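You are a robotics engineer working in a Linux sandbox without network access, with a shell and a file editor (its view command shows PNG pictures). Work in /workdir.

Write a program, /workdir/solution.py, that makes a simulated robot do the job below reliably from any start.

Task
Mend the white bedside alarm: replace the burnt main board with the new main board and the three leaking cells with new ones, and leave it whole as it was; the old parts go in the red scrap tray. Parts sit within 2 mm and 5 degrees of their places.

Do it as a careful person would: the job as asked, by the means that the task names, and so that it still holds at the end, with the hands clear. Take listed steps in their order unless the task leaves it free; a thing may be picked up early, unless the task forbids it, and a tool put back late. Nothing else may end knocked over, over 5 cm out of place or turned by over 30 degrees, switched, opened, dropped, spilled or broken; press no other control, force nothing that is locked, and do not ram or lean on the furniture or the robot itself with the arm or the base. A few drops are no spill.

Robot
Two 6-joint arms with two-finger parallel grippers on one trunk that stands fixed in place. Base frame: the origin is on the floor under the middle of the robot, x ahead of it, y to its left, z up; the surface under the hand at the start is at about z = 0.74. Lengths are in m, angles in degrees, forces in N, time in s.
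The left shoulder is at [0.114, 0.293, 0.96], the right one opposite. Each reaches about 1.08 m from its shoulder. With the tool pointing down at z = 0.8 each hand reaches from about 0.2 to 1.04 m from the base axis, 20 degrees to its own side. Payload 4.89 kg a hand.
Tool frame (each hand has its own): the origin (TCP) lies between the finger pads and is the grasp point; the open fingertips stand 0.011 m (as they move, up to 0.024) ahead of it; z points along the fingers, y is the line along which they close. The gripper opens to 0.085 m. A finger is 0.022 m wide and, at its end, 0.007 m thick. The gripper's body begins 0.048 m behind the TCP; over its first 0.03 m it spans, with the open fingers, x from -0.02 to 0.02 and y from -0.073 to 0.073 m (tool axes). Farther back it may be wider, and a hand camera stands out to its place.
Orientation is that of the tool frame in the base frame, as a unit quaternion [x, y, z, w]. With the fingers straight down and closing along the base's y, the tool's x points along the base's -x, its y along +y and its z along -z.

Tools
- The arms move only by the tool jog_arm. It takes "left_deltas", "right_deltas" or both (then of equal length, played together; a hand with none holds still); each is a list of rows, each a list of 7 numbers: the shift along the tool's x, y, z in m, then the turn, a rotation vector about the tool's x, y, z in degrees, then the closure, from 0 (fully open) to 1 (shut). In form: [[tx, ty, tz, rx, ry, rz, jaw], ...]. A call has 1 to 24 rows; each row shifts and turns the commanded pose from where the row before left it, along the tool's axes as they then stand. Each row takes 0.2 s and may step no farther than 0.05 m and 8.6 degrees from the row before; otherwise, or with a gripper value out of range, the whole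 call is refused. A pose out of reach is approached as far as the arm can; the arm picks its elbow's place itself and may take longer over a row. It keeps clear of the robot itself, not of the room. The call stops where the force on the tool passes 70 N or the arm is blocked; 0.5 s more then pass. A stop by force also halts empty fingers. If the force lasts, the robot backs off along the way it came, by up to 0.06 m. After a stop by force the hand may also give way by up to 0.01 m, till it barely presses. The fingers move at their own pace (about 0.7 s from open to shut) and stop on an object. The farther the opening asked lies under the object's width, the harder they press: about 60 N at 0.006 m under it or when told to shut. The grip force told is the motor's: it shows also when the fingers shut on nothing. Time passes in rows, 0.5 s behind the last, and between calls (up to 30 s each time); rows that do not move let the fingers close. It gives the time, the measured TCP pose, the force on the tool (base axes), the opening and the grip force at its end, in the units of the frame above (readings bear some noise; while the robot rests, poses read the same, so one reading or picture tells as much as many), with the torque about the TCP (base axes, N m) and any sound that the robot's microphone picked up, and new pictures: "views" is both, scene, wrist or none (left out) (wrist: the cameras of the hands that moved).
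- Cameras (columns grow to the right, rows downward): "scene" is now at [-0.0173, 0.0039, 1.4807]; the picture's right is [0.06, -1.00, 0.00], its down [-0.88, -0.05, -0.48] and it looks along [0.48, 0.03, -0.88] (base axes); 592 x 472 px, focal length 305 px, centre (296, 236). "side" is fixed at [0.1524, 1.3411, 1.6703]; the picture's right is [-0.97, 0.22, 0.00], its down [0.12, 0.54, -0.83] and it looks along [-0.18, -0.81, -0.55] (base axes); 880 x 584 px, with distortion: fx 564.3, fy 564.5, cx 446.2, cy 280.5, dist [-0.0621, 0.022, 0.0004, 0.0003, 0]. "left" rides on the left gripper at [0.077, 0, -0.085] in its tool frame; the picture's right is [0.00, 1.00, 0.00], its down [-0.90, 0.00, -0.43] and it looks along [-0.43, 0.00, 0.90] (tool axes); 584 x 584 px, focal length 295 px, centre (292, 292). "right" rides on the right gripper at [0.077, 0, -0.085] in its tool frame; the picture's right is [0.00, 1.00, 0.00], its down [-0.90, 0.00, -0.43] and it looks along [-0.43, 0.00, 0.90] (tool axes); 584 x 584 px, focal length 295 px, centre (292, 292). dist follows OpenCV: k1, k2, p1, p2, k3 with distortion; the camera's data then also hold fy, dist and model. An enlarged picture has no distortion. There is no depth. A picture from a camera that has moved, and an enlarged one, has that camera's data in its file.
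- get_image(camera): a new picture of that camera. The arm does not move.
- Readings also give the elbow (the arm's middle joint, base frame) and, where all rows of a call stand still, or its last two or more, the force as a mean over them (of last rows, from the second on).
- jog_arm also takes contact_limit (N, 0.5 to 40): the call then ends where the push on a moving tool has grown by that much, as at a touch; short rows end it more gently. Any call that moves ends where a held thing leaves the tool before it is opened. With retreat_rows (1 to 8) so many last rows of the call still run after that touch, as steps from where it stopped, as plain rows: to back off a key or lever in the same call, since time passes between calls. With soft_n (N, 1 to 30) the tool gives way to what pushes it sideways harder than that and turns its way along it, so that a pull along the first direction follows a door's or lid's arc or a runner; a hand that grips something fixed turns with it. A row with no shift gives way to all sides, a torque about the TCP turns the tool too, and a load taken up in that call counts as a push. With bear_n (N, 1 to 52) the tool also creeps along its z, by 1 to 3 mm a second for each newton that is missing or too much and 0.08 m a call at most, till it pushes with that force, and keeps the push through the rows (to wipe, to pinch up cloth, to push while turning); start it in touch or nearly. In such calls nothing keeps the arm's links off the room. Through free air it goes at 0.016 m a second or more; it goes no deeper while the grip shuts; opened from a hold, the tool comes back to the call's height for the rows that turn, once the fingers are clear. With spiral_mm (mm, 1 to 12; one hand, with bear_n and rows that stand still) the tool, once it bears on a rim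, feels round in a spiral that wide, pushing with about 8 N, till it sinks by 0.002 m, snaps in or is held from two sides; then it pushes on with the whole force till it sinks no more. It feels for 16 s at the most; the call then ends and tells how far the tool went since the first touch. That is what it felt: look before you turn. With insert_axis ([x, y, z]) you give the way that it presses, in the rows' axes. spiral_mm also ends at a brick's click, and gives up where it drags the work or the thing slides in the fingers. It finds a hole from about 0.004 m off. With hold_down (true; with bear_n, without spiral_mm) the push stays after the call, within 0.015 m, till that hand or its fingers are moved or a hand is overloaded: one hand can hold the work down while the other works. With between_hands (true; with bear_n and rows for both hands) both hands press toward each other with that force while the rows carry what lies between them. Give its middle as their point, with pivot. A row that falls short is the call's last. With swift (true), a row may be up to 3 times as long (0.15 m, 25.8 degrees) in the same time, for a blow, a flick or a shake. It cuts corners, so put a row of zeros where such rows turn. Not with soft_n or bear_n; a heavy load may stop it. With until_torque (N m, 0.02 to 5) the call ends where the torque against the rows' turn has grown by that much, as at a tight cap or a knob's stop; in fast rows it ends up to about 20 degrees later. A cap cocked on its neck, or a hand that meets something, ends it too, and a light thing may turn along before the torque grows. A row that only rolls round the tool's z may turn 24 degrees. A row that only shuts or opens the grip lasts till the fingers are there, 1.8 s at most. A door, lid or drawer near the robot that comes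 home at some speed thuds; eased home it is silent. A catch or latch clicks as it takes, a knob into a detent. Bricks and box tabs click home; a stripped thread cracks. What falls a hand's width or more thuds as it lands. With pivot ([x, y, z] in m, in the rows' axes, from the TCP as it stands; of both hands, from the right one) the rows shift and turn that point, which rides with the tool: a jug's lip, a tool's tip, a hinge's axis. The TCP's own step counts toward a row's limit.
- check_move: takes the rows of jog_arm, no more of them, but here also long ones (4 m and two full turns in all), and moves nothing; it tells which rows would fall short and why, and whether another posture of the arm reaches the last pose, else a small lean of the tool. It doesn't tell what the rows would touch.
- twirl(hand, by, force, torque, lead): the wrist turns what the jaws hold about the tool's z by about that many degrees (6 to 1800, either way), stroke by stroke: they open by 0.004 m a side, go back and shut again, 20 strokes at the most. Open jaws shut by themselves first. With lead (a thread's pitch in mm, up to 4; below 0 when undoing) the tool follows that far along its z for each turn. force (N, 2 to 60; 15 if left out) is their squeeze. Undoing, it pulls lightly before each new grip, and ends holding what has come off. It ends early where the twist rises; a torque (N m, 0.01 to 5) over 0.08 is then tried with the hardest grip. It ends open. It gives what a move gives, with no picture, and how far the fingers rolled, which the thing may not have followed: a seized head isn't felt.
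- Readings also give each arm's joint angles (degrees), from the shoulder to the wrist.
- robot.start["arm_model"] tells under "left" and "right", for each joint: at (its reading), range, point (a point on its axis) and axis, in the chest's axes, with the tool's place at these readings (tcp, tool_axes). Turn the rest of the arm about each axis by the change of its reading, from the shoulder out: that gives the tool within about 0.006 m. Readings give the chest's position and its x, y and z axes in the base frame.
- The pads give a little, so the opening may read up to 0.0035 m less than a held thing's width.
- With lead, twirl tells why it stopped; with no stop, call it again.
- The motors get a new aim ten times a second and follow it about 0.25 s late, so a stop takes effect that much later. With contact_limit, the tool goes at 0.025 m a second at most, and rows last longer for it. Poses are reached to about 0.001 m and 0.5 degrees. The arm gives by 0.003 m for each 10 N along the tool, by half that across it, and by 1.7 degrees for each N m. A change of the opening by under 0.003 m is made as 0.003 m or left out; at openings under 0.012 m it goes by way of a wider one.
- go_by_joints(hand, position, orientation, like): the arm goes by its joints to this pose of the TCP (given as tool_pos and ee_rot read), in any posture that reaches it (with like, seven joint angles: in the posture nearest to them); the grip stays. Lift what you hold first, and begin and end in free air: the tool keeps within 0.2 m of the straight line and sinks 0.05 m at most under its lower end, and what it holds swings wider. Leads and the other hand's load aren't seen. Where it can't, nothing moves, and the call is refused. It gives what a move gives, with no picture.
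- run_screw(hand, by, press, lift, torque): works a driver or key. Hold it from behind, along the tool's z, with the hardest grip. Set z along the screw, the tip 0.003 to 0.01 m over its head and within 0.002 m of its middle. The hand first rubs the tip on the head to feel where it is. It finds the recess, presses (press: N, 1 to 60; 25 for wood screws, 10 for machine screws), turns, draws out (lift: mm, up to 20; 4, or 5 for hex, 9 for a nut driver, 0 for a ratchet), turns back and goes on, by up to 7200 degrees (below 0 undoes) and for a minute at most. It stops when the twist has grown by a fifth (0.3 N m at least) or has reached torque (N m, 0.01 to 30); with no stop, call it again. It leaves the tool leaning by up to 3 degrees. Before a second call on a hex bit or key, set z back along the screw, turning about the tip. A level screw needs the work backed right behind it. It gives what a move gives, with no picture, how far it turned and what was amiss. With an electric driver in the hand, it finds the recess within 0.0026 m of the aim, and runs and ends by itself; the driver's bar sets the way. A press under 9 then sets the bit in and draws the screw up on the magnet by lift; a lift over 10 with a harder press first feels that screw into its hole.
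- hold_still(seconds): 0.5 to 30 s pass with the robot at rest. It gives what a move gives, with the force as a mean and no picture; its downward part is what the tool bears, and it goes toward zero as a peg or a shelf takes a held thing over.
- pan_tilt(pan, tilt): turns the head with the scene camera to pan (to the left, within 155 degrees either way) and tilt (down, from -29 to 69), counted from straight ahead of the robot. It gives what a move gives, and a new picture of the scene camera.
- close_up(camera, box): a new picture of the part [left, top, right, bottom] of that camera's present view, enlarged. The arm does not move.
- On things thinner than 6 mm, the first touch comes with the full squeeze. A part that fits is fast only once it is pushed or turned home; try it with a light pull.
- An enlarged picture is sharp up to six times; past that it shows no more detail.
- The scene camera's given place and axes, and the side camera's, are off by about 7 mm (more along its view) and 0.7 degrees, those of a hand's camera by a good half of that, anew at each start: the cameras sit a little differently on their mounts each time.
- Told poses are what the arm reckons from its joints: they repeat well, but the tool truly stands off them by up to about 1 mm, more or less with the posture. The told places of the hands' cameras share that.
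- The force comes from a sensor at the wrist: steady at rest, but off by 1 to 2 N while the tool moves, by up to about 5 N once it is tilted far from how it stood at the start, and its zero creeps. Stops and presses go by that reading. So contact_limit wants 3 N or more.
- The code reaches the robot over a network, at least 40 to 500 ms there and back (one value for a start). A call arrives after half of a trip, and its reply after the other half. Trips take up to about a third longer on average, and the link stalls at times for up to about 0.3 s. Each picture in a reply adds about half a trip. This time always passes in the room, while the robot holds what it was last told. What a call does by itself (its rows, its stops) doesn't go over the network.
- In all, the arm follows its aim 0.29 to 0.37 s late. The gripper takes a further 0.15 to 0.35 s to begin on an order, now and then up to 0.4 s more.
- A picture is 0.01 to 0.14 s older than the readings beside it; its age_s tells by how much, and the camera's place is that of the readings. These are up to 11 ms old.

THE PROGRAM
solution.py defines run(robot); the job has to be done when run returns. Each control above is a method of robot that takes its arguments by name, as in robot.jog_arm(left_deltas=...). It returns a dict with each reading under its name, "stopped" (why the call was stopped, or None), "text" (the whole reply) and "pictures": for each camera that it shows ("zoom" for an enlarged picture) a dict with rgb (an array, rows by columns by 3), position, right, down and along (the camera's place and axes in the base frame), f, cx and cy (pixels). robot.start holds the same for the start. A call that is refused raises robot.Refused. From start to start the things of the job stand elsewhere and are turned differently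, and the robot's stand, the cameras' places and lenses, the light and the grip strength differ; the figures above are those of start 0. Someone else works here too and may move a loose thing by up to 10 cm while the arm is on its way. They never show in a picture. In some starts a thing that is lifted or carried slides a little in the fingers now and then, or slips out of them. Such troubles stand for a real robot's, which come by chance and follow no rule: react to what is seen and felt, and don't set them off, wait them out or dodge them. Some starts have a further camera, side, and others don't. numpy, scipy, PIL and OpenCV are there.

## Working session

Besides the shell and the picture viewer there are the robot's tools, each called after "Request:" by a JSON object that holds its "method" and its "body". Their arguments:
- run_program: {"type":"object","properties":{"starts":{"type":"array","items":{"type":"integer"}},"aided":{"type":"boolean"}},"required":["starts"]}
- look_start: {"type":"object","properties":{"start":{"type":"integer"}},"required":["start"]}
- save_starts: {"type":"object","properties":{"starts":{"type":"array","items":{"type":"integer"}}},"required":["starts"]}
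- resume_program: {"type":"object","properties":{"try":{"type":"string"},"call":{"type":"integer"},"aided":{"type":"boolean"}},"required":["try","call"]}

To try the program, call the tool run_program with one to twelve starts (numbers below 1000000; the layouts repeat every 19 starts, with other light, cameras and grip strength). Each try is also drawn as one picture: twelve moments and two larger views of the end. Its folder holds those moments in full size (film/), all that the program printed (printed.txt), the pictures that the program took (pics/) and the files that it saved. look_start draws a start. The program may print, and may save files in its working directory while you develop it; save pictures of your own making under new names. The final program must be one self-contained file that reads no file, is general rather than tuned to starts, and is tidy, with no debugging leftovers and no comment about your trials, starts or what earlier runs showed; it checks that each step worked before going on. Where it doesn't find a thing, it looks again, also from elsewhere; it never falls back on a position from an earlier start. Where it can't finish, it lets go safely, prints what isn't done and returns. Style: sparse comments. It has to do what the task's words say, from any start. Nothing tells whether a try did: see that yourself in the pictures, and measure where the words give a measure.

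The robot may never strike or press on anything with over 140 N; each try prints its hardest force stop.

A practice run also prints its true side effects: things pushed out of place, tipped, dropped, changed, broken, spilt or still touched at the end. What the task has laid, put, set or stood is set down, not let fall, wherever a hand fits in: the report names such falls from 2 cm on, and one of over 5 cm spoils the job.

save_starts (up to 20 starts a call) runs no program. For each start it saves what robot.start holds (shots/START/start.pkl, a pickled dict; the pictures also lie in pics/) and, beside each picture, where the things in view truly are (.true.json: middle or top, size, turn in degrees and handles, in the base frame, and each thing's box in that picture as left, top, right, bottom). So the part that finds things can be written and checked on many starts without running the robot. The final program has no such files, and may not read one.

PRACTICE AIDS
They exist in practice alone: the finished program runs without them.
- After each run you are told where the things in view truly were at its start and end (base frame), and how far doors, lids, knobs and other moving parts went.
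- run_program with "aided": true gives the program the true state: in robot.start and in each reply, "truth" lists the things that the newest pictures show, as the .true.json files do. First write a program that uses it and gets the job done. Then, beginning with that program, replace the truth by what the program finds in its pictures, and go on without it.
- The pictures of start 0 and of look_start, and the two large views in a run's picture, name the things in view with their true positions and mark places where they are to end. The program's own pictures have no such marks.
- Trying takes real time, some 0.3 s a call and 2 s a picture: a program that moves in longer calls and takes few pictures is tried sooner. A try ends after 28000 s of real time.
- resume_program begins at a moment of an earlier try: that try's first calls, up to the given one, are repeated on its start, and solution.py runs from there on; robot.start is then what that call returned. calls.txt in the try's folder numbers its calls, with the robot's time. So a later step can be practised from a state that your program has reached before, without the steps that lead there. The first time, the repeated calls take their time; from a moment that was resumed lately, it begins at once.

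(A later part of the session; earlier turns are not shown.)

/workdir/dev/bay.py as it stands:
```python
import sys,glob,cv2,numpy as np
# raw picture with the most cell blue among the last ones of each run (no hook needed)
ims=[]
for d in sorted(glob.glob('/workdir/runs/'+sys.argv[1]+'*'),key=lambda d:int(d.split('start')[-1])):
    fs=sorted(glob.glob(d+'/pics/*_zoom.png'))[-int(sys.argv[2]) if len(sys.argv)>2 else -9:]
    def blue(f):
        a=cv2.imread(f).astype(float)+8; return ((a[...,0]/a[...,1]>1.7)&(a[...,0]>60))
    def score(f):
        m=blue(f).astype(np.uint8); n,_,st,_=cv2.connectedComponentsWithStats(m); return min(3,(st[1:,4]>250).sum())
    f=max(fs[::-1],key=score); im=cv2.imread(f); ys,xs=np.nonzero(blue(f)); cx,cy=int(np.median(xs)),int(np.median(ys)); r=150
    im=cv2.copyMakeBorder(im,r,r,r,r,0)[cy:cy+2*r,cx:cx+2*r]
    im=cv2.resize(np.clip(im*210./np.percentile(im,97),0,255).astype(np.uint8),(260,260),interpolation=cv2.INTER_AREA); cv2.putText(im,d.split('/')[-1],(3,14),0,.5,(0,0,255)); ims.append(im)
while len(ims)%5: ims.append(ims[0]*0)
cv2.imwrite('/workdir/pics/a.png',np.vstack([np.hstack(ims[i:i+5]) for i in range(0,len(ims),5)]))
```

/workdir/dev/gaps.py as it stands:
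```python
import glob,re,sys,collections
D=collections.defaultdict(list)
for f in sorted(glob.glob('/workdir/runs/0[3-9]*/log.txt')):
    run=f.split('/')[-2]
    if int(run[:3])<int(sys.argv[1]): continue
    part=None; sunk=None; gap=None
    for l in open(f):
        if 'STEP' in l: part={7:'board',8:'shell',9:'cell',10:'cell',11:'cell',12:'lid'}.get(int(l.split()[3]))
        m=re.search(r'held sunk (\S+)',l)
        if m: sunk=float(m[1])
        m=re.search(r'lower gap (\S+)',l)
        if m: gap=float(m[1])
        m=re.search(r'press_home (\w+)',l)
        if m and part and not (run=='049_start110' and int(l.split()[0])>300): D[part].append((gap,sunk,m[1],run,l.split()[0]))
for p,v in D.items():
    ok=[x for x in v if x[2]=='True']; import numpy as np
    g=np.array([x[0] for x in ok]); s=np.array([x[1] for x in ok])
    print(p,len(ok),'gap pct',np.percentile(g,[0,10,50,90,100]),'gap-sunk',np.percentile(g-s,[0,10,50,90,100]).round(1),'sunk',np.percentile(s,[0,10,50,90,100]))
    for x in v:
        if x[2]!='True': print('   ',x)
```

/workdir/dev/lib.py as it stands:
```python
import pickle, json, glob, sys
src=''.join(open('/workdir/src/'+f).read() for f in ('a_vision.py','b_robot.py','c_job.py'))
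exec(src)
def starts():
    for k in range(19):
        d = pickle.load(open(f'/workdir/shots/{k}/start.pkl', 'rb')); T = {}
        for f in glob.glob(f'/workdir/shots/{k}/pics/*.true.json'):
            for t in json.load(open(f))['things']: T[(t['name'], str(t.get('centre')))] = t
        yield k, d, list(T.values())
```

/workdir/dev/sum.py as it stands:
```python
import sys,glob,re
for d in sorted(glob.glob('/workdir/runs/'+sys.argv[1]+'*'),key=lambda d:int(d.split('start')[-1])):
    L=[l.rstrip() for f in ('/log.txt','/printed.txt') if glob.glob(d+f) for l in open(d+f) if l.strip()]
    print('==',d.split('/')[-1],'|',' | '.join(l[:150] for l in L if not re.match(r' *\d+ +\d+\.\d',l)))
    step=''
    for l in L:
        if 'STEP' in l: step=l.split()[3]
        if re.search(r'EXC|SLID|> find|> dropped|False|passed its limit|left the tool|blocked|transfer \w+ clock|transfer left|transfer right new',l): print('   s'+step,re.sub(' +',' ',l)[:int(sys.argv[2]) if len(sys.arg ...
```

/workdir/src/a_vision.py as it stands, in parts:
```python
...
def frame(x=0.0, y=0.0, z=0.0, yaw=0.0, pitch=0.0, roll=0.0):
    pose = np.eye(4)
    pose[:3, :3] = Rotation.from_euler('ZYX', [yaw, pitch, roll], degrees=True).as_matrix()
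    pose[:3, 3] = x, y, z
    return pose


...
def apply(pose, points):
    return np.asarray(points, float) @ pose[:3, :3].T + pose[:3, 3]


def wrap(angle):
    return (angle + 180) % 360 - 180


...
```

Request:
{"method": "run_program", "body": {"starts": [122,123,125,127,128,130,132,133,134,135,138,139], "aided": true}}

```text
start 122: the program ran to its end; ended at 651 s after 375 calls; force stops 0; side effects: none; picture: runs/054_start122/film.png
truly, at the start (base frame, m): clock front case middle [0.414, 0.115, 0.759], turned -67.0 degrees; new main board middle [0.39, -0.067, 0.764], turned -90.0 degrees; clock back shell middle [0.412, 0.114, 0.775], turned -67.0 degrees; new cell middle [0.525, 0.053, 0.756], turned -104.0 degrees; new cell middle [0.529, -0.018, 0.756], turned -97.0 degrees; new cell middle [0.365, -0.291, 0.745], turned -80.0 degrees; battery bay lid middle [0.418, 0.101, 0.785], turned -67.0 degrees; red scrap tray top [0.54, -0.132, 0.755], turned -90.0 degrees; scrap tray middle [0.54, -0.132, 0.764], turned -90.0 degrees; teal t-shirt middle [0.644, 0.587, 0.776], its own corners (two of the hem, then the upper outer ends) [[0.589, 0.542, 0.741], [0.626, 0.658, 0.741], [0.567, 0.587, 0.744], [0.668, 0.507, 0.741]], the middle of its top edge [0.603, 0.507, 0.762], 14% lying open; leaflet middle [0.796, -0.017, 0.873], turned -106.0 degrees; project board middle [0.465, 0.073, 0.75], turned -90.0 degrees; banana plug middle [0.504, 0.698, 0.746], turned 180.0 degrees; banana plug middle [0.466, 0.698, 0.746], turned 180.0 degrees
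truly, at the end (base frame, m): clock front case middle [0.415, 0.119, 0.759], turned -64.0 degrees; new main board middle [0.404, 0.139, 0.767], turned -64.0 degrees; clock back shell middle [0.414, 0.119, 0.775], turned -64.0 degrees; new cell middle [0.43, 0.084, 0.784], turned -65.0 degrees; new cell middle [0.42, 0.106, 0.784], turned -65.0 degrees; new cell middle [0.409, 0.128, 0.785], turned -65.0 degrees; battery bay lid middle [0.42, 0.106, 0.785], turned -64.0 degrees; burnt main board middle [0.54, -0.18, 0.76], turned 0.0 degrees; leaking cell middle [0.541, -0.13, 0.76], turned 90.0 degrees; leaking cell middle [0.538, -0.103, 0.76], turned 91.0 degrees; leaking cell middle [0.541, -0.078, 0.76], turned 89.0 degrees; red scrap tray top [0.54, -0.132, 0.755], turned -90.0 degrees; banana plug middle [0.424, 0.698, 0.746], turned 180.0 degrees; banana plug middle [0.386, 0.698, 0.746], turned -180.0 degrees; banana plug middle [0.466, 0.698, 0.746], turned 180.0 degrees; banana plug middle [0.344, 0.698, 0.746], turned 180.0 degrees
mended
calls 375 t 650.6

start 123: the program ran to its end; ended at 873 s after 421 calls; force stops 0; side effects: none; picture: runs/054_start123/film.png
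truly, at the start (base frame, m): clock front case middle [0.376, 0.032, 0.759], turned -111.0 degrees; new main board middle [0.341, -0.132, 0.764], turned -91.0 degrees; clock back shell middle [0.374, 0.033, 0.775], turned -111.0 degrees; new cell middle [0.266, -0.219, 0.756], turned 25.0 degrees; new cell middle [0.249, -0.114, 0.753], turned 97.0 degrees; new cell middle [0.309, -0.294, 0.756], turned 20.0 degrees; battery bay lid middle [0.369, 0.02, 0.785], turned -111.0 degrees; red scrap tray top [0.49, -0.199, 0.755], turned -91.0 degrees; scrap tray middle [0.49, -0.199, 0.764], turned -91.0 degrees; project board middle [0.419, 0.007, 0.75], turned -91.0 degrees; leaflet middle [0.807, 0.135, 0.873], turned -71.0 degrees; folded grey t-shirt middle [0.664, -0.541, 0.769], turned -89.0 degrees; folded grey t-shirt middle [0.681, -0.536, 0.749], turned -91.0 degrees
truly, at the end (base frame, m): clock front case middle [0.382, 0.031, 0.759], turned -110.0 degrees; new main board middle [0.388, 0.052, 0.767], turned -110.0 degrees; clock back shell middle [0.38, 0.032, 0.775], turned -111.0 degrees; new cell middle [0.367, -0.004, 0.784], turned 69.0 degrees; new cell middle [0.384, 0.041, 0.784], turned -111.0 degrees; new cell middle [0.375, 0.019, 0.784], turned -111.0 degrees; battery bay lid middle [0.375, 0.019, 0.785], turned -111.0 degrees; burnt main board middle [0.489, -0.244, 0.76], turned 178.0 degrees; leaking cell middle [0.491, -0.192, 0.76], turned -91.0 degrees; leaking cell middle [0.491, -0.166, 0.76], turned -91.0 degrees; leaking cell middle [0.492, -0.141, 0.76], turned -92.0 degrees; red scrap tray top [0.49, -0.199, 0.755], turned -91.0 degrees; banana plug middle [0.416, 0.648, 0.746], turned 180.0 degrees; banana plug middle [0.454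, 0.648, 0.746], turned 180.0 degrees; banana plug middle [0.374, 0.648, 0.746], turned 180.0 degrees; banana plug middle [0.336, 0.648, 0.746], turned -180.0 degrees
mended
calls 421 t 873.2

start 125: the program ran to its end; ended at 706 s after 374 calls; force stops 0; side effects: none; picture: runs/054_start125/film.png
truly, at the start (base frame, m): clock front case middle [0.525, 0.193, 0.759], turned -109.0 degrees; new main board middle [0.39, -0.017, 0.764], turned -90.0 degrees; clock back shell middle [0.524, 0.193, 0.775], turned -109.0 degrees; new cell middle [0.322, -0.051, 0.756], turned 103.0 degrees; new cell middle [0.535, 0.047, 0.756], turned -150.0 degrees; new cell middle [0.431, -0.206, 0.745], turned 84.0 degrees; battery bay lid middle [0.519, 0.18, 0.785], turned -109.0 degrees; red scrap tray top [0.54, -0.082, 0.755], turned -90.0 degrees; scrap tray middle [0.54, -0.082, 0.764], turned -90.0 degrees; teal t-shirt middle [0.644, 0.637, 0.776], its own corners (two of the hem, then the upper outer ends) [[0.589, 0.592, 0.741], [0.626, 0.708, 0.741], [0.567, 0.637, 0.744], [0.668, 0.557, 0.741]], the middle of its top edge [0.603, 0.557, 0.762], 14% lying open; project board middle [0.465, 0.123, 0.75], turned -90.0 degrees; leaflet middle [0.842, 0.069, 0.873], turned -107.0 degrees; banana plug middle [0.504, 0.748, 0.746], turned 180.0 degrees; banana plug middle [0.466, 0.748, 0.746], turned 180.0 degrees; banana plug middle [0.424, 0.748, 0.746], turned 180.0 degrees
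truly, at the end (base frame, m): clock front case middle [0.531, 0.196, 0.759], turned -108.0 degrees; new main board middle [0.536, 0.217, 0.767], turned -108.0 degrees; clock back shell middle [0.529, 0.196, 0.775], turned -109.0 degrees; new cell middle [0.532, 0.206, 0.784], turned -109.0 degrees; new cell middle [0.525, 0.183, 0.785], turned -109.0 degrees; new cell middle [0.517, 0.16, 0.785], turned -109.0 degrees; battery bay lid middle [0.525, 0.183, 0.785], turned -109.0 degrees; burnt main board middle [0.542, -0.125, 0.76], turned -180.0 degrees; leaking cell middle [0.541, -0.081, 0.76], turned -90.0 degrees; leaking cell middle [0.541, -0.05, 0.76], turned -90.0 degrees; leaking cell middle [0.54, -0.024, 0.76], turned -90.0 degrees; red scrap tray top [0.54, -0.082, 0.755], turned -90.0 degrees; banana plug middle [0.424, 0.748, 0.746], turned 180.0 degrees; banana plug middle [0.386, 0.748, 0.746], turned -180.0 degrees; banana plug middle [0.424, -0.502, 0.746], turned 0.0 degrees; banana plug middle [0.466, 0.748, 0.746], turned 180.0 degrees
mended
calls 374 t 706.1

start 127: the program ran to its end; ended at 685 s after 347 calls; force stops 0; side effects: none; picture: runs/054_start127/film.png
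truly, at the start (base frame, m): clock front case middle [0.529, 0.151, 0.759], turned -68.0 degrees; new main board middle [0.372, -0.087, 0.764], turned -88.0 degrees; clock back shell middle [0.527, 0.15, 0.775], turned -68.0 degrees; new cell middle [0.329, -0.164, 0.756], turned 30.0 degrees; new cell middle [0.437, 0.023, 0.756], turned -163.0 degrees; new cell middle [0.318, -0.246, 0.756], turned 134.0 degrees; battery bay lid middle [0.532, 0.137, 0.785], turned -68.0 degrees; red scrap tray top [0.524, -0.148, 0.755], turned -88.0 degrees; scrap tray middle [0.524, -0.148, 0.764], turned -88.0 degrees; teal t-shirt middle [0.594, 0.587, 0.776], its own corners (two of the hem, then the upper outer ends) [[0.539, 0.542, 0.741], [0.576, 0.658, 0.741], [0.517, 0.587, 0.744], [0.618, 0.507, 0.741]], the middle of its top edge [0.553, 0.507, 0.762], 14% lying open; project board middle [0.443, 0.055, 0.75], turned -88.0 degrees; leaflet middle [0.779, 0.107, 0.873], turned -96.0 degrees; banana plug middle [0.454, 0.698, 0.746], turned 180.0 degrees; banana plug middle [0.416, 0.698, 0.746], turned 180.0 degrees; banana plug middle [0.374, 0.698, 0.746], turned 180.0 degrees; folded grey t-shirt middle [0.664, -0.491, 0.769], turned -89.0 degrees
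truly, at the end (base frame, m): clock front case middle [0.527, 0.149, 0.759], turned -68.0 degrees; new main board middle [0.517, 0.169, 0.767], turned -68.0 degrees; clock back shell middle [0.525, 0.148, 0.775], turned -68.0 degrees; new cell middle [0.54, 0.113, 0.785], turned -68.0 degrees; new cell middle [0.522, 0.157, 0.784], turned -68.0 degrees; new cell middle [0.531, 0.135, 0.785], turned -68.0 degrees; battery bay lid middle [0.531, 0.135, 0.785], turned -68.0 degrees; burnt main board middle [0.525, -0.1, 0.76], turned 1.0 degrees; leaking cell middle [0.524, -0.151, 0.76], turned 92.0 degrees; leaking cell middle [0.525, -0.182, 0.76], turned 92.0 degrees; leaking cell middle [0.526, -0.206, 0.76], turned 92.0 degrees; red scrap tray top [0.524, -0.147, 0.755], turned -88.0 degrees; teal t-shirt middle [0.594, 0.587, 0.776], its own corners (two of the hem, then the upper outer ends) [[0.539, 0.542, 0.741], [0.576, 0.658, 0.741], [0.517, 0.587, 0.744], [0.618, 0.507, 0.741]], the middle of its top edge [0.553, 0.507, 0.762], 14% lying open; banana plug middle [0.416, 0.698, 0.746], turned 180.0 degrees; banana plug middle [0.454, 0.698, 0.746], turned 180.0 degrees; banana plug middle [0.374, 0.698, 0.746], turned 180.0 degrees
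mended
calls 347 t 685.1

start 128: the program ran to its end; ended at 648 s after 380 calls; force stops 0; side effects: none; picture: runs/054_start128/film.png
truly, at the start (base frame, m): clock front case middle [0.449, 0.279, 0.759], turned -98.0 degrees; new main board middle [0.34, 0.033, 0.764], turned -90.0 degrees; clock back shell middle [0.447, 0.28, 0.775], turned -98.0 degrees; new cell middle [0.391, 0.09, 0.756], turned 151.0 degrees; new cell middle [0.247, -0.057, 0.753], turned 69.0 degrees; new cell middle [0.444, -0.191, 0.745], turned 143.0 degrees; battery bay lid middle [0.445, 0.266, 0.785], turned -98.0 degrees; red scrap tray top [0.49, -0.032, 0.755], turned -90.0 degrees; scrap tray middle [0.49, -0.032, 0.764], turned -90.0 degrees; project board middle [0.415, 0.173, 0.75], turned -90.0 degrees; teal t-shirt middle [0.594, 0.687, 0.776], its own corners (two of the hem, then the upper outer ends) [[0.539, 0.642, 0.741], [0.576, 0.758, 0.741], [0.517, 0.687, 0.744], [0.618, 0.607, 0.741]], the middle of its top edge [0.553, 0.607, 0.762], 14% lying open; banana plug middle [0.416, 0.798, 0.746], turned 180.0 degrees; banana plug middle [0.374, 0.798, 0.746], turned 180.0 degrees; banana plug middle [0.454, 0.798, 0.746], turned 180.0 degrees; banana plug middle [0.336, 0.798, 0.746], turned -180.0 degrees; banana plug middle [0.294, 0.798, 0.746], turned 180.0 degrees
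truly, at the end (base frame, m): clock front case middle [0.451, 0.282, 0.759], turned -97.0 degrees; new main board middle [0.452, 0.304, 0.767], turned -97.0 degrees; clock back shell middle [0.449, 0.282, 0.775], turned -97.0 degrees; new cell middle [0.447, 0.268, 0.785], turned -97.0 degrees; new cell middle [0.444, 0.244, 0.784], turned -97.0 degrees; new cell middle [0.45, 0.292, 0.785], turned -97.0 degrees; battery bay lid middle [0.447, 0.268, 0.785], turned -97.0 degrees; burnt main board middle [0.515, 0.017, 0.76], turned 180.0 degrees; leaking cell middle [0.49, -0.029, 0.76], turned -91.0 degrees; leaking cell middle [0.49, -0.059, 0.76], turned -90.0 degrees; leaking cell middle [0.492, -0.086, 0.76], turned -89.0 degrees; red scrap tray top [0.491, -0.031, 0.755], turned -90.0 degrees; banana plug middle [0.416, -0.452, 0.746], turned 0.0 degrees; banana plug middle [0.454, -0.452, 0.746], turned 0.0 degrees; banana plug middle [0.374, -0.452, 0.746], turned 0.0 degrees; banana plug middle [0.336, -0.452, 0.746], turned 0.0 degrees
mended
calls 380 t 648.3

start 130: the program ran to its end; ended at 696 s after 375 calls; force stops 0; side effects: none; picture: runs/054_start130/film.png
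truly, at the start (base frame, m): clock front case middle [0.429, 0.196, 0.759], turned -60.0 degrees; new main board middle [0.39, 0.033, 0.764], turned -90.0 degrees; clock back shell middle [0.427, 0.195, 0.775], turned -60.0 degrees; new cell middle [0.3, -0.118, 0.754], turned 81.0 degrees; new cell middle [0.334, -0.053, 0.756], turned -164.0 degrees; new cell middle [0.41, -0.147, 0.756], turned -140.0 degrees; battery bay lid middle [0.434, 0.183, 0.785], turned -60.0 degrees; red scrap tray top [0.54, -0.032, 0.755], turned -90.0 degrees; scrap tray middle [0.54, -0.032, 0.764], turned -90.0 degrees; teal t-shirt middle [0.644, 0.687, 0.776], its own corners (two of the hem, then the upper outer ends) [[0.589, 0.642, 0.741], [0.626, 0.758, 0.741], [0.567, 0.687, 0.744], [0.668, 0.607, 0.741]], the middle of its top edge [0.603, 0.607, 0.762], 14% lying open; project board middle [0.465, 0.173, 0.75], turned -90.0 degrees; leaflet middle [0.848, 0.131, 0.873], turned -76.0 degrees; banana plug middle [0.504, 0.798, 0.746], turned 180.0 degrees
truly, at the end (base frame, m): clock front case middle [0.432, 0.202, 0.759], turned -59.0 degrees; new main board middle [0.419, 0.22, 0.767], turned -59.0 degrees; clock back shell middle [0.43, 0.201, 0.775], turned -59.0 degrees; new cell middle [0.437, 0.189, 0.784], turned -59.0 degrees; new cell middle [0.425, 0.21, 0.784], turned -58.0 degrees; new cell middle [0.45, 0.169, 0.784], turned -59.0 degrees; battery bay lid middle [0.437, 0.189, 0.785], turned -59.0 degrees; burnt main board middle [0.543, -0.079, 0.76], turned 0.0 degrees; leaking cell middle [0.542, -0.038, 0.76], turned -90.0 degrees; leaking cell middle [0.541, -0.002, 0.76], turned 90.0 degrees; leaking cell middle [0.542, 0.023, 0.76], turned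 90.0 degrees; red scrap tray top [0.54, -0.032, 0.755], turned -90.0 degrees; banana plug middle [0.424, -0.452, 0.746], turned 0.0 degrees; banana plug middle [0.386, -0.452, 0.746], turned 0.0 degrees; banana plug middle [0.466, -0.452, 0.746], turned 0.0 degrees; jack plug middle [0.344, -0.453, 0.746], turned 0.0 degrees
mended
calls 375 t 696.0

start 132: the program ran to its end; ended at 747 s after 397 calls; force stops 0; side effects: none; picture: runs/054_start132/film.png
truly, at the start (base frame, m): clock front case middle [0.47, 0.218, 0.759], turned -106.0 degrees; new main board middle [0.477, 0.096, 0.764], turned -93.0 degrees; clock back shell middle [0.469, 0.219, 0.775], turned -106.0 degrees; new cell middle [0.521, 0.008, 0.756], turned 162.0 degrees; new cell middle [0.414, -0.005, 0.756], turned -147.0 degrees; new cell middle [0.394, -0.06, 0.756], turned -149.0 degrees; battery bay lid middle [0.465, 0.205, 0.785], turned -106.0 degrees; red scrap tray top [0.653, 0.124, 0.755], turned -162.0 degrees; scrap tray middle [0.653, 0.124, 0.764], turned -162.0 degrees; project board middle [0.56, 0.232, 0.75], turned -93.0 degrees; leaflet middle [0.877, 0.097, 0.873], turned -93.0 degrees; teal t-shirt middle [0.694, 0.737, 0.776], its own corners (two of the hem, then the upper outer ends) [[0.639, 0.692, 0.741], [0.676, 0.808, 0.741], [0.617, 0.737, 0.744], [0.718, 0.657, 0.741]], the middle of its top edge [0.653, 0.657, 0.762], 14% lying open
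truly, at the end (base frame, m): clock front case middle [0.477, 0.219, 0.759], turned -104.0 degrees; new main board middle [0.481, 0.241, 0.767], turned -104.0 degrees; clock back shell middle [0.475, 0.219, 0.775], turned -104.0 degrees; new cell middle [0.478, 0.229, 0.784], turned -105.0 degrees; new cell middle [0.472, 0.206, 0.784], turned -104.0 degrees; new cell middle [0.466, 0.182, 0.784], turned -104.0 degrees; battery bay lid middle [0.472, 0.206, 0.785], turned -104.0 degrees; burnt main board middle [0.696, 0.14, 0.76], turned -72.0 degrees; leaking cell middle [0.642, 0.121, 0.76], turned 19.0 degrees; leaking cell middle [0.625, 0.115, 0.76], turned 17.0 degrees; leaking cell middle [0.599, 0.108, 0.76], turned 18.0 degrees; red scrap tray top [0.654, 0.124, 0.755], turned -162.0 degrees; jack plug middle [0.394, -0.403, 0.746], turned 0.0 degrees; banana plug middle [0.436, -0.402, 0.746], turned 0.0 degrees; banana plug middle [0.474, -0.402, 0.746], turned 0.0 degrees; jack plug middle [0.356, -0.403, 0.746], turned 0.0 degrees
mended
calls 397 t 747.3

start 133: the program ran to its end; ended at 756 s after 389 calls; force stops 0; side effects: none; picture: runs/054_start133/film.png
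truly, at the start (base frame, m): clock front case middle [0.393, 0.173, 0.759], turned -79.0 degrees; new main board middle [0.34, 0.033, 0.764], turned -90.0 degrees; clock back shell middle [0.391, 0.173, 0.775], turned -79.0 degrees; new cell middle [0.391, 0.005, 0.756], turned -144.0 degrees; new cell middle [0.265, -0.076, 0.756], turned 31.0 degrees; new cell middle [0.348, -0.213, 0.745], turned 40.0 degrees; battery bay lid middle [0.394, 0.159, 0.785], turned -79.0 degrees; red scrap tray top [0.49, -0.032, 0.755], turned -90.0 degrees; scrap tray middle [0.49, -0.032, 0.764], turned -90.0 degrees; leaflet middle [0.765, 0.066, 0.873], turned -82.0 degrees; project board middle [0.415, 0.173, 0.75], turned -90.0 degrees; teal t-shirt middle [0.594, 0.687, 0.776], its own corners (two of the hem, then the upper outer ends) [[0.539, 0.642, 0.741], [0.576, 0.758, 0.741], [0.517, 0.687, 0.744], [0.618, 0.607, 0.741]], the middle of its top edge [0.553, 0.607, 0.762], 14% lying open
truly, at the end (base frame, m): clock front case middle [0.398, 0.176, 0.759], turned -78.0 degrees; new main board middle [0.392, 0.197, 0.767], turned -78.0 degrees; clock back shell middle [0.397, 0.176, 0.775], turned -78.0 degrees; new cell middle [0.395, 0.186, 0.784], turned -78.0 degrees; new cell middle [0.4, 0.162, 0.785], turned -79.0 degrees; new cell middle [0.404, 0.139, 0.785], turned -78.0 degrees; battery bay lid middle [0.4, 0.162, 0.785], turned -78.0 degrees; burnt main board middle [0.492, -0.079, 0.76], turned 1.0 degrees; leaking cell middle [0.489, -0.029, 0.76], turned 90.0 degrees; leaking cell middle [0.491, -0.003, 0.76], turned 90.0 degrees; leaking cell middle [0.49, 0.023, 0.76], turned 90.0 degrees; red scrap tray top [0.49, -0.032, 0.755], turned -90.0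 degrees; banana plug middle [0.416, -0.452, 0.746], turned 0.0 degrees; banana plug middle [0.454, -0.452, 0.746], turned 0.0 degrees; banana plug middle [0.374, -0.452, 0.746], turned 0.0 degrees; banana plug middle [0.336, -0.452, 0.746], turned 0.0 degrees
mended
calls 389 t 755.6

start 134: the program ran to its end; ended at 625 s after 324 calls; force stops 0; side effects: none; picture: runs/054_start134/film.png
truly, at the start (base frame, m): clock front case middle [0.413, 0.158, 0.759], turned -134.0 degrees; new main board middle [0.34, -0.017, 0.764], turned -90.0 degrees; clock back shell middle [0.411, 0.159, 0.775], turned -134.0 degrees; new cell middle [0.283, 0.007, 0.756], turned 2.0 degrees; new cell middle [0.232, -0.16, 0.745], turned -164.0 degrees; new cell middle [0.432, -0.248, 0.745], turned 157.0 degrees; battery bay lid middle [0.402, 0.149, 0.785], turned -134.0 degrees; red scrap tray top [0.49, -0.082, 0.755], turned -90.0 degrees; scrap tray middle [0.49, -0.082, 0.764], turned -90.0 degrees; teal t-shirt middle [0.594, 0.637, 0.776], its own corners (two of the hem, then the upper outer ends) [[0.539, 0.592, 0.741], [0.576, 0.708, 0.741], [0.517, 0.637, 0.744], [0.618, 0.557, 0.741]], the middle of its top edge [0.553, 0.557, 0.762], 14% lying open; project board middle [0.415, 0.123, 0.75], turned -90.0 degrees; leaflet middle [0.783, 0.143, 0.873], turned -95.0 degrees; banana plug middle [0.454, 0.748, 0.746], turned 180.0 degrees; banana plug middle [0.416, 0.748, 0.746], turned 180.0 degrees; banana plug middle [0.374, 0.748, 0.746], turned 180.0 degrees; banana plug middle [0.336, 0.748, 0.746], turned -180.0 degrees
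truly, at the end (base frame, m): clock front case middle [0.415, 0.163, 0.759], turned -133.0 degrees; new main board middle [0.429, 0.18, 0.767], turned -133.0 degrees; clock back shell middle [0.414, 0.164, 0.775], turned -132.0 degrees; new cell middle [0.421, 0.171, 0.784], turned -133.0 degrees; new cell middle [0.388, 0.136, 0.785], turned 47.0 degrees; new cell middle [0.405, 0.154, 0.785], turned -132.0 degrees; battery bay lid middle [0.405, 0.154, 0.785], turned -132.0 degrees; burnt main board middle [0.491, -0.126, 0.76], turned -180.0 degrees; leaking cell middle [0.49, -0.077, 0.76], turned -91.0 degrees; leaking cell middle [0.49, -0.05, 0.76], turned -90.0 degrees; leaking cell middle [0.49, -0.027, 0.76], turned -89.0 degrees; red scrap tray top [0.49, -0.082, 0.755], turned -90.0 degrees; teal t-shirt middle [0.594, 0.637, 0.776], its own corners (two of the hem, then the upper outer ends) [[0.539, 0.592, 0.741], [0.576, 0.708, 0.741], [0.517, 0.637, 0.744], [0.618, 0.557, 0.741]], the middle of its top edge [0.553, 0.557, 0.762], 14% lying open; banana plug middle [0.416, 0.748, 0.746], turned 180.0 degrees; banana plug middle [0.416, -0.502, 0.746], turned 0.0 degrees; banana plug middle [0.454, 0.748, 0.746], turned 180.0 degrees
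mended
calls 324 t 625.3

start 135: the program ran to its end; ended at 770 s after 369 calls; force stops 0; side effects: none; picture: runs/054_start135/film.png
truly, at the start (base frame, m): clock front case middle [0.382, 0.146, 0.759], turned -57.0 degrees; new main board middle [0.34, -0.067, 0.764], turned -90.0 degrees; clock back shell middle [0.38, 0.145, 0.775], turned -57.0 degrees; new cell middle [0.463, 0.031, 0.756], turned -76.0 degrees; new cell middle [0.425, -0.019, 0.756], turned -77.0 degrees; new cell middle [0.309, -0.308, 0.745], turned -134.0 degrees; battery bay lid middle [0.388, 0.133, 0.785], turned -57.0 degrees; red scrap tray top [0.49, -0.132, 0.755], turned -90.0 degrees; teal t-shirt middle [0.594, 0.587, 0.776], its own corners (two of the hem, then the upper outer ends) [[0.539, 0.542, 0.741], [0.576, 0.658, 0.741], [0.517, 0.587, 0.744], [0.618, 0.507, 0.741]], the middle of its top edge [0.553, 0.507, 0.762], 14% lying open; scrap tray middle [0.49, -0.132, 0.764], turned -90.0 degrees; leaflet middle [0.798, -0.024, 0.873], turned -89.0 degrees; banana plug middle [0.454, 0.698, 0.746], turned 180.0 degrees; project board middle [0.415, 0.073, 0.75], turned -90.0 degrees
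truly, at the end (base frame, m): clock front case middle [0.386, 0.149, 0.759], turned -55.0 degrees; new main board middle [0.372, 0.166, 0.767], turned -55.0 degrees; clock back shell middle [0.385, 0.148, 0.775], turned -55.0 degrees; new cell middle [0.406, 0.116, 0.784], turned -55.0 degrees; new cell middle [0.393, 0.136, 0.785], turned -55.0 degrees; new cell middle [0.379, 0.156, 0.785], turned -55.0 degrees; battery bay lid middle [0.393, 0.136, 0.785], turned -56.0 degrees; burnt main board middle [0.49, -0.18, 0.76], turned 0.0 degrees; leaking cell middle [0.491, -0.13, 0.76], turned 90.0 degrees; leaking cell middle [0.491, -0.103, 0.76], turned 90.0 degrees; leaking cell middle [0.49, -0.072, 0.76], turned -89.0 degrees; red scrap tray top [0.49, -0.133, 0.755], turned -90.0 degrees; teal t-shirt middle [0.594, 0.587, 0.776], its own corners (two of the hem, then the upper outer ends) [[0.539, 0.542, 0.741], [0.576, 0.658, 0.741], [0.517, 0.587, 0.744], [0.618, 0.507, 0.741]], the middle of its top edge [0.553, 0.507, 0.762], 14% lying open; banana plug middle [0.454, 0.698, 0.746], turned 180.0 degrees; scrap tray middle [0.49, -0.133, 0.764], turned -90.0 degrees; banana plug middle [0.256, 0.698, 0.746], turned -180.0 degrees
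mended
calls 369 t 769.4

start 138: the program ran to its end; ended at 705 s after 383 calls; force stops 0; side effects: none; picture: runs/054_start138/film.png
truly, at the start (base frame, m): clock front case middle [0.395, 0.15, 0.759], turned -96.0 degrees; new main board middle [0.345, -0.067, 0.764], turned -89.0 degrees; clock back shell middle [0.393, 0.15, 0.775], turned -96.0 degrees; new cell middle [0.288, -0.159, 0.756], turned 100.0 degrees; new cell middle [0.419, 0.017, 0.756], turned 129.0 degrees; new cell middle [0.37, -0.26, 0.745], turned -89.0 degrees; battery bay lid middle [0.391, 0.136, 0.785], turned -96.0 degrees; red scrap tray top [0.496, -0.13, 0.755], turned -89.0 degrees; scrap tray middle [0.496, -0.13, 0.764], turned -89.0 degrees; leaflet middle [0.754, 0.058, 0.873], turned -85.0 degrees; project board middle [0.417, 0.074, 0.75], turned -89.0 degrees; teal t-shirt middle [0.594, 0.587, 0.776], its own corners (two of the hem, then the upper outer ends) [[0.539, 0.542, 0.741], [0.576, 0.658, 0.741], [0.517, 0.587, 0.744], [0.618, 0.507, 0.741]], the middle of its top edge [0.553, 0.507, 0.762], 14% lying open
truly, at the end (base frame, m): clock front case middle [0.402, 0.151, 0.759], turned -96.0 degrees; new main board middle [0.403, 0.173, 0.767], turned -96.0 degrees; clock back shell middle [0.4, 0.151, 0.775], turned -96.0 degrees; new cell middle [0.402, 0.161, 0.785], turned -96.0 degrees; new cell middle [0.399, 0.137, 0.784], turned -96.0 degrees; new cell middle [0.396, 0.113, 0.785], turned 84.0 degrees; battery bay lid middle [0.399, 0.137, 0.785], turned -96.0 degrees; burnt main board middle [0.498, -0.177, 0.76], turned -178.0 degrees; leaking cell middle [0.496, -0.124, 0.76], turned -88.0 degrees; leaking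 cell middle [0.496, -0.097, 0.76], turned -88.0 degrees; leaking cell middle [0.496, -0.074, 0.76], turned -90.0 degrees; red scrap tray top [0.496, -0.13, 0.755], turned -89.0 degrees; teal t-shirt middle [0.594, 0.587, 0.776], its own corners (two of the hem, then the upper outer ends) [[0.539, 0.542, 0.741], [0.576, 0.658, 0.741], [0.517, 0.587, 0.744], [0.618, 0.507, 0.741]], the middle of its top edge [0.553, 0.507, 0.762], 14% lying open; banana plug middle [0.416, 0.698, 0.746], turned 180.0 degrees; banana plug middle [0.454, 0.698, 0.746], turned 180.0 degrees; banana plug middle [0.374, 0.698, 0.746], turned 180.0 degrees
mended
calls 383 t 704.7

start 139: the program ran to its end; ended at 791 s after 375 calls; force stops 0; side effects: none; picture: runs/054_start139/film.png
truly, at the start (base frame, m): clock front case middle [0.518, 0.081, 0.759], turned -106.0 degrees; new main board middle [0.355, -0.087, 0.764], turned -91.0 degrees; clock back shell middle [0.517, 0.081, 0.775], turned -106.0 degrees; new cell middle [0.417, 0.065, 0.756], turned -44.0 degrees; new cell middle [0.408, -0.021, 0.756], turned 100.0 degrees; new cell middle [0.28, -0.256, 0.756], turned -40.0 degrees; battery bay lid middle [0.513, 0.068, 0.785], turned -106.0 degrees; red scrap tray top [0.504, -0.155, 0.755], turned -91.0 degrees; scrap tray middle [0.504, -0.155, 0.764], turned -91.0 degrees; leaflet middle [0.786, 0.125, 0.873], turned -70.0 degrees; project board middle [0.433, 0.051, 0.75], turned -91.0 degrees; folded grey t-shirt middle [0.664, -0.491, 0.769], turned -89.0 degrees; folded grey t-shirt middle [0.681, -0.486, 0.749], turned -91.0 degrees
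truly, at the end (base frame, m): clock front case middle [0.529, 0.083, 0.759], turned -105.0 degrees; new main board middle [0.533, 0.105, 0.767], turned -105.0 degrees; clock back shell middle [0.527, 0.083, 0.775], turned -105.0 degrees; new cell middle [0.53, 0.093, 0.785], turned -105.0 degrees; new cell middle [0.524, 0.07, 0.785], turned -105.0 degrees; new cell middle [0.518, 0.047, 0.785], turned -105.0 degrees; battery bay lid middle [0.524, 0.07, 0.785], turned -105.0 degrees; burnt main board middle [0.504, -0.202, 0.76], turned 179.0 degrees; leaking cell middle [0.505, -0.146, 0.76], turned -92.0 degrees; leaking cell middle [0.505, -0.126, 0.76], turned -92.0 degrees; leaking cell middle [0.505, -0.1, 0.76], turned -91.0 degrees; red scrap tray top [0.504, -0.155, 0.755], turned -91.0 degrees; teal t-shirt middle [0.594, 0.587, 0.776], its own corners (two of the hem, then the upper outer ends) [[0.539, 0.542, 0.741], [0.576, 0.658, 0.741], [0.517, 0.587, 0.744], [0.618, 0.507, 0.741]], the middle of its top edge [0.553, 0.507, 0.762], 14% lying open; banana plug middle [0.416, 0.698, 0.746], turned 180.0 degrees; banana plug middle [0.454, 0.698, 0.746], turned 180.0 degrees; banana plug middle [0.374, 0.698, 0.746], turned 180.0 degrees
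mended
calls 375 t 790.9
```

```bash
cd /workdir; python3 dev/sum.py 054 120 | grep -vE "held_squarely|transfer right new"; python3 dev/gaps.py 54; cd dev; python3 bay.py 054
```

```text
== 054_start122 | mended | calls 375 t 650.6
   s1  44 79.8 > transfer right clock
   s13  357 619.6 > transfer right clock
== 054_start123 | mended | calls 421 t 873.2
   s9  242 527.0 = squeeze False right (0.2665 -0.2194 0.7769 y-65.5 p-0.2) F[-0.2, -0.3, 0.5] w0.0000
   s9  247 534.5 = spot right new cell 1 False
   s9  247 534.5 > find right new cell 1 0
== 054_start125 | mended | calls 374 t 706.1
== 054_start127 | mended | calls 347 t 685.1
   s11  301 610.2 = press_home False off [-0. -0.7 8.8]
== 054_start128 | mended | calls 380 t 648.3
== 054_start130 | mended | calls 375 t 696.0
   s1  44 82.8 > transfer right clock
   s13  358 663.6 > transfer right clock
== 054_start132 | mended | calls 397 t 747.3
   s6  177 384.6 > transfer right clock
   s13  381 717.9 > transfer right clock
== 054_start133 | mended | calls 389 t 755.6
   s1  44 88.4 > transfer right clock
   s8  233 493.1 = sunk_in_fingers SLID
   s9  275 565.6 ! stopped in row 6 (right hand): the held thing left the tool
   s9  276 566.9 EXC pick_up the new cell 1 slipped
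   s9  276 566.9 > dropped right new cell 1
   s13  372 721.2 > transfer right clock
== 054_start134 | mended | calls 324 t 625.3
== 054_start135 | mended | calls 369 t 769.4
   s1  44 94.1 > transfer right clock
   s13  352 733.5 > transfer right clock
== 054_start138 | mended | calls 383 t 704.7
== 054_start139 | mended | calls 375 t 790.9
   s5  158 361.5 ! stopped in row 5 (right hand): the held thing left the tool
   s5  159 362.9 EXC lower the back shell slipped
   s5  159 362.9 > dropped right back shell
board 12 gap pct [0.   1.02 1.85 3.8  4.2 ] gap-sunk [-0.7  1.   1.8  4.4  4.8] sunk [-1.5  -0.6  -0.35  0.49  0.7 ]
shell 12 gap pct [0.  0.  1.2 1.5 1.7] gap-sunk [0.1 0.5 1.6 2.  2.2] sunk [-0.8  -0.69 -0.4  -0.12 -0.1 ]
cell 36 gap pct [3.4  3.65 4.4  4.8  4.9 ] gap-sunk [3.3 4.  4.7 5.2 5.7] sunk [-1.7  -0.95 -0.4   0.35  1.6 ]
    (8.8, 0.7, 'False', '054_start127', '301')
lid 12 gap pct [1.2 1.4 1.5 1.7 1.8] gap-sunk [1.  1.2 1.5 2.  2. ] sunk [-0.5  -0.38  0.    0.2   0.4 ]
```

View /workdir/pics/a.png

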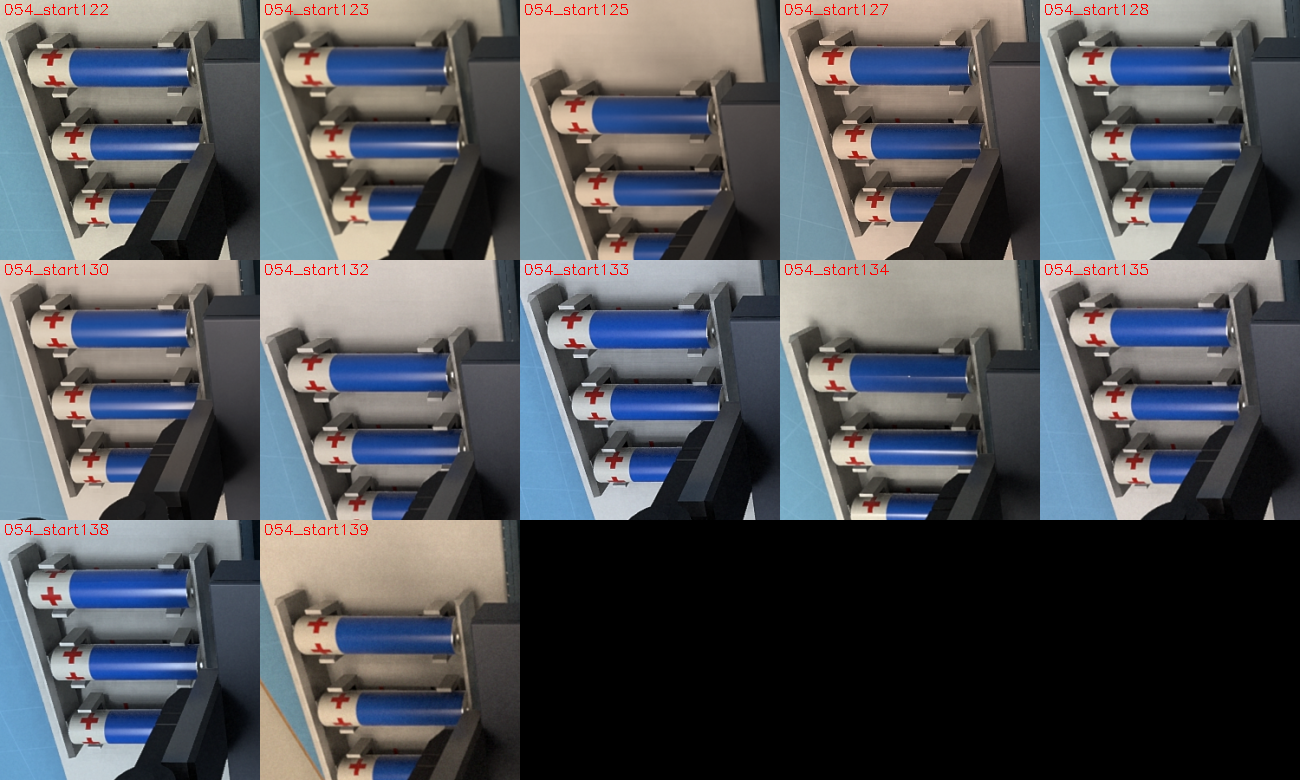

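```bash
cd /workdir; cp -r src dev/src_v10; ls dev/*.py | tr '\n' ' '; echo; python3 - <<'E'
import sys; sys.path.insert(0,'dev')
from lib import *
for k,d,T in starts():
    g=lambda n:[t for t in T if t['name']==n]
    if not g('project board'): print(k,'no mat'); continue
    m=g('project board')[0]; M=frame(*m['centre'],m['yaw']); loc=lambda t:(np.round(apply(inv(M),t.get('centre') or t['top'])[:2]*100).astype(int).tolist(),int(wrap(t['yaw']-m['yaw'])))
    print(k,'mat',m['centre'][:2],m['yaw'],'clock',loc(g('clock front case')[0]),'tray',loc(g('red scrap tray')[0]),'board',loc(g('new main board')[0])[0],'cells',[loc(t)[0] for t in g('new cell')],'chest',np.round(d['chest position'],2).tolist())
E
```

```text
dev/base.py dev/bay.py dev/build.py dev/cast.py dev/cast2.py dev/ck.py dev/d14.py dev/e1.py dev/e2.py dev/e3.py dev/e4.py dev/e5.py dev/e6.py dev/e7.py dev/e8.py dev/e9.py dev/ed.py dev/gaps.py dev/hook.py dev/kin.py dev/last.py dev/lib.py dev/mont.py dev/pv.py dev/solution_v8.py dev/sum.py dev/t.py dev/t1.py dev/t10.py dev/t11.py dev/t12.py dev/t13.py dev/t14.py dev/t15.py dev/t16.py dev/t17.py dev/t18.py dev/t19.py dev/t2.py dev/t20.py dev/t21.py dev/t22.py dev/t23.py dev/t24.py dev/t25.py dev/t26.py dev/t3.py dev/t4.py dev/t5.py dev/t6.py dev/t7.py dev/t8.py dev/t9.py dev/vt.py dev/x1.py dev/x10.py dev/x11.py dev/x12.py dev/x13.py dev/x14.py dev/x2.py dev/x3.py dev/x4.py dev/x5.py dev/x6.py dev/x7.py dev/x8.py dev/x9.py dev/zfree.py 
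0 mat [0.415, 0.173] -90.0 clock ([0, -2], 11) tray ([20, 7], 0) board [14, -8] cells [[17, -2], [25, -15], [39, -7]] chest [-0.0, 0.0, 0.96]
1 mat [0.415, 0.123] -90.0 clock ([-4, 0], -44) tray ([20, 8], 0) board [14, -7] cells [[12, -13], [28, -18], [37, 2]] chest [-0.0, 0.0, 0.96]
2 mat [0.415, 0.073] -90.0 clock ([-7, -3], 33) tray ([20, 7], 0) board [14, -7] cells [[4, 5], [9, 1], [38, -11]] chest [0.0, -0.0, 0.96]
3 mat [0.515, 0.055] -96.0 clock ([-1, -7], -32) tray ([21, 7], 0) board [14, -7] cells [[23, -8], [25, -14], [30, -5]] chest [-0.0, -0.0, 0.96]
4 mat [0.433, 0.085] -94.0 clock ([1, -9], 15) tray ([3, 8], 70) board [14, -7] cells [[15, -3], [21, 6], [28, -14]] chest [0.0, 0.0, 0.96]
5 mat [0.417, 0.074] -89.0 clock ([-8, -2], -7) tray ([21, 8], 0) board [14, -7] cells [[23, -13], [6, 0], [33, -5]] chest [-0.0, -0.0, 0.96]
6 mat [0.433, 0.051] -91.0 clock ([-3, 8], -15) tray ([20, 7], 0) board [14, -8] cells [[-1, -2], [7, -2], [31, -15]] chest [-0.0, 0.0, 0.96]
7 mat [0.415, 0.123] -90.0 clock ([-5, 5], 18) tray ([16, 8], 4) board [14, -7] cells [[21, -17], [16, -16], [38, -15]] chest [-0.0, 0.0, 0.96]
8 mat [0.465, 0.073] -90.0 clock ([-4, -5], 23) tray ([20, 8], 0) board [14, -8] cells [[2, 6], [9, 6], [36, -10]] chest [0.0, 0.0, 0.96]
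9 mat [0.419, 0.007] -91.0 clock ([-2, -4], -20) tray ([20, 7], 0) board [14, -8] cells [[23, -15], [12, -17], [30, -10]] chest [0.0, -0.0, 0.96]
10 mat [0.576, 0.162] -90.0 clock ([1, -7], -32) tray ([20, 8], 0) board [14, -7] cells [[24, -20], [18, -12], [30, -11]] chest [-0.0, 0.0, 0.96]
11 mat [0.465, 0.123] -90.0 clock ([-7, 6], -19) tray ([20, 8], 0) board [14, -8] cells [[17, -14], [8, 7], [33, -3]] chest [-0.0, 0.0, 0.96]
12 mat [0.422, 0.084] -91.0 clock ([-8, -4], -43) tray ([13, 8], -130) board [14, -8] cells [[14, -15], [31, -17], [33, -10]] chest [0.0, -0.0, 0.96]
13 mat [0.443, 0.055] -88.0 clock ([-9, 9], 20) tray ([21, 7], 0) board [14, -8] cells [[21, -12], [3, -1], [30, -14]] chest [-0.0, -0.0, 0.96]
14 mat [0.415, 0.173] -90.0 clock ([-11, 3], -8) tray ([20, 7], 0) board [14, -8] cells [[8, -2], [23, -17], [36, 3]] chest [-0.0, 0.0, 0.96]
15 mat [0.565, 0.123] -90.0 clock ([-8, 9], -15) tray ([20, 8], 0) board [14, -7] cells [[11, -2], [9, -13], [37, 1]] chest [0.0, 0.0, 0.96]
16 mat [0.465, 0.173] -90.0 clock ([-2, -4], 30) tray ([20, 7], 0) board [14, -8] cells [[29, -17], [23, -13], [32, -6]] chest [0.0, -0.0, 0.96]
17 mat [0.465, 0.173] -90.0 clock ([0, 8], -14) tray ([20, 7], 0) board [14, -8] cells [[19, -15], [3, -8], [39, -6]] chest [0.0, 0.0, 0.96]
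18 mat [0.56, 0.232] -93.0 clock ([2, -9], -13) tray ([10, 10], -69) board [14, -8] cells [[23, -3], [24, -13], [30, -15]] chest [-0.0, 0.0, 0.96]
```

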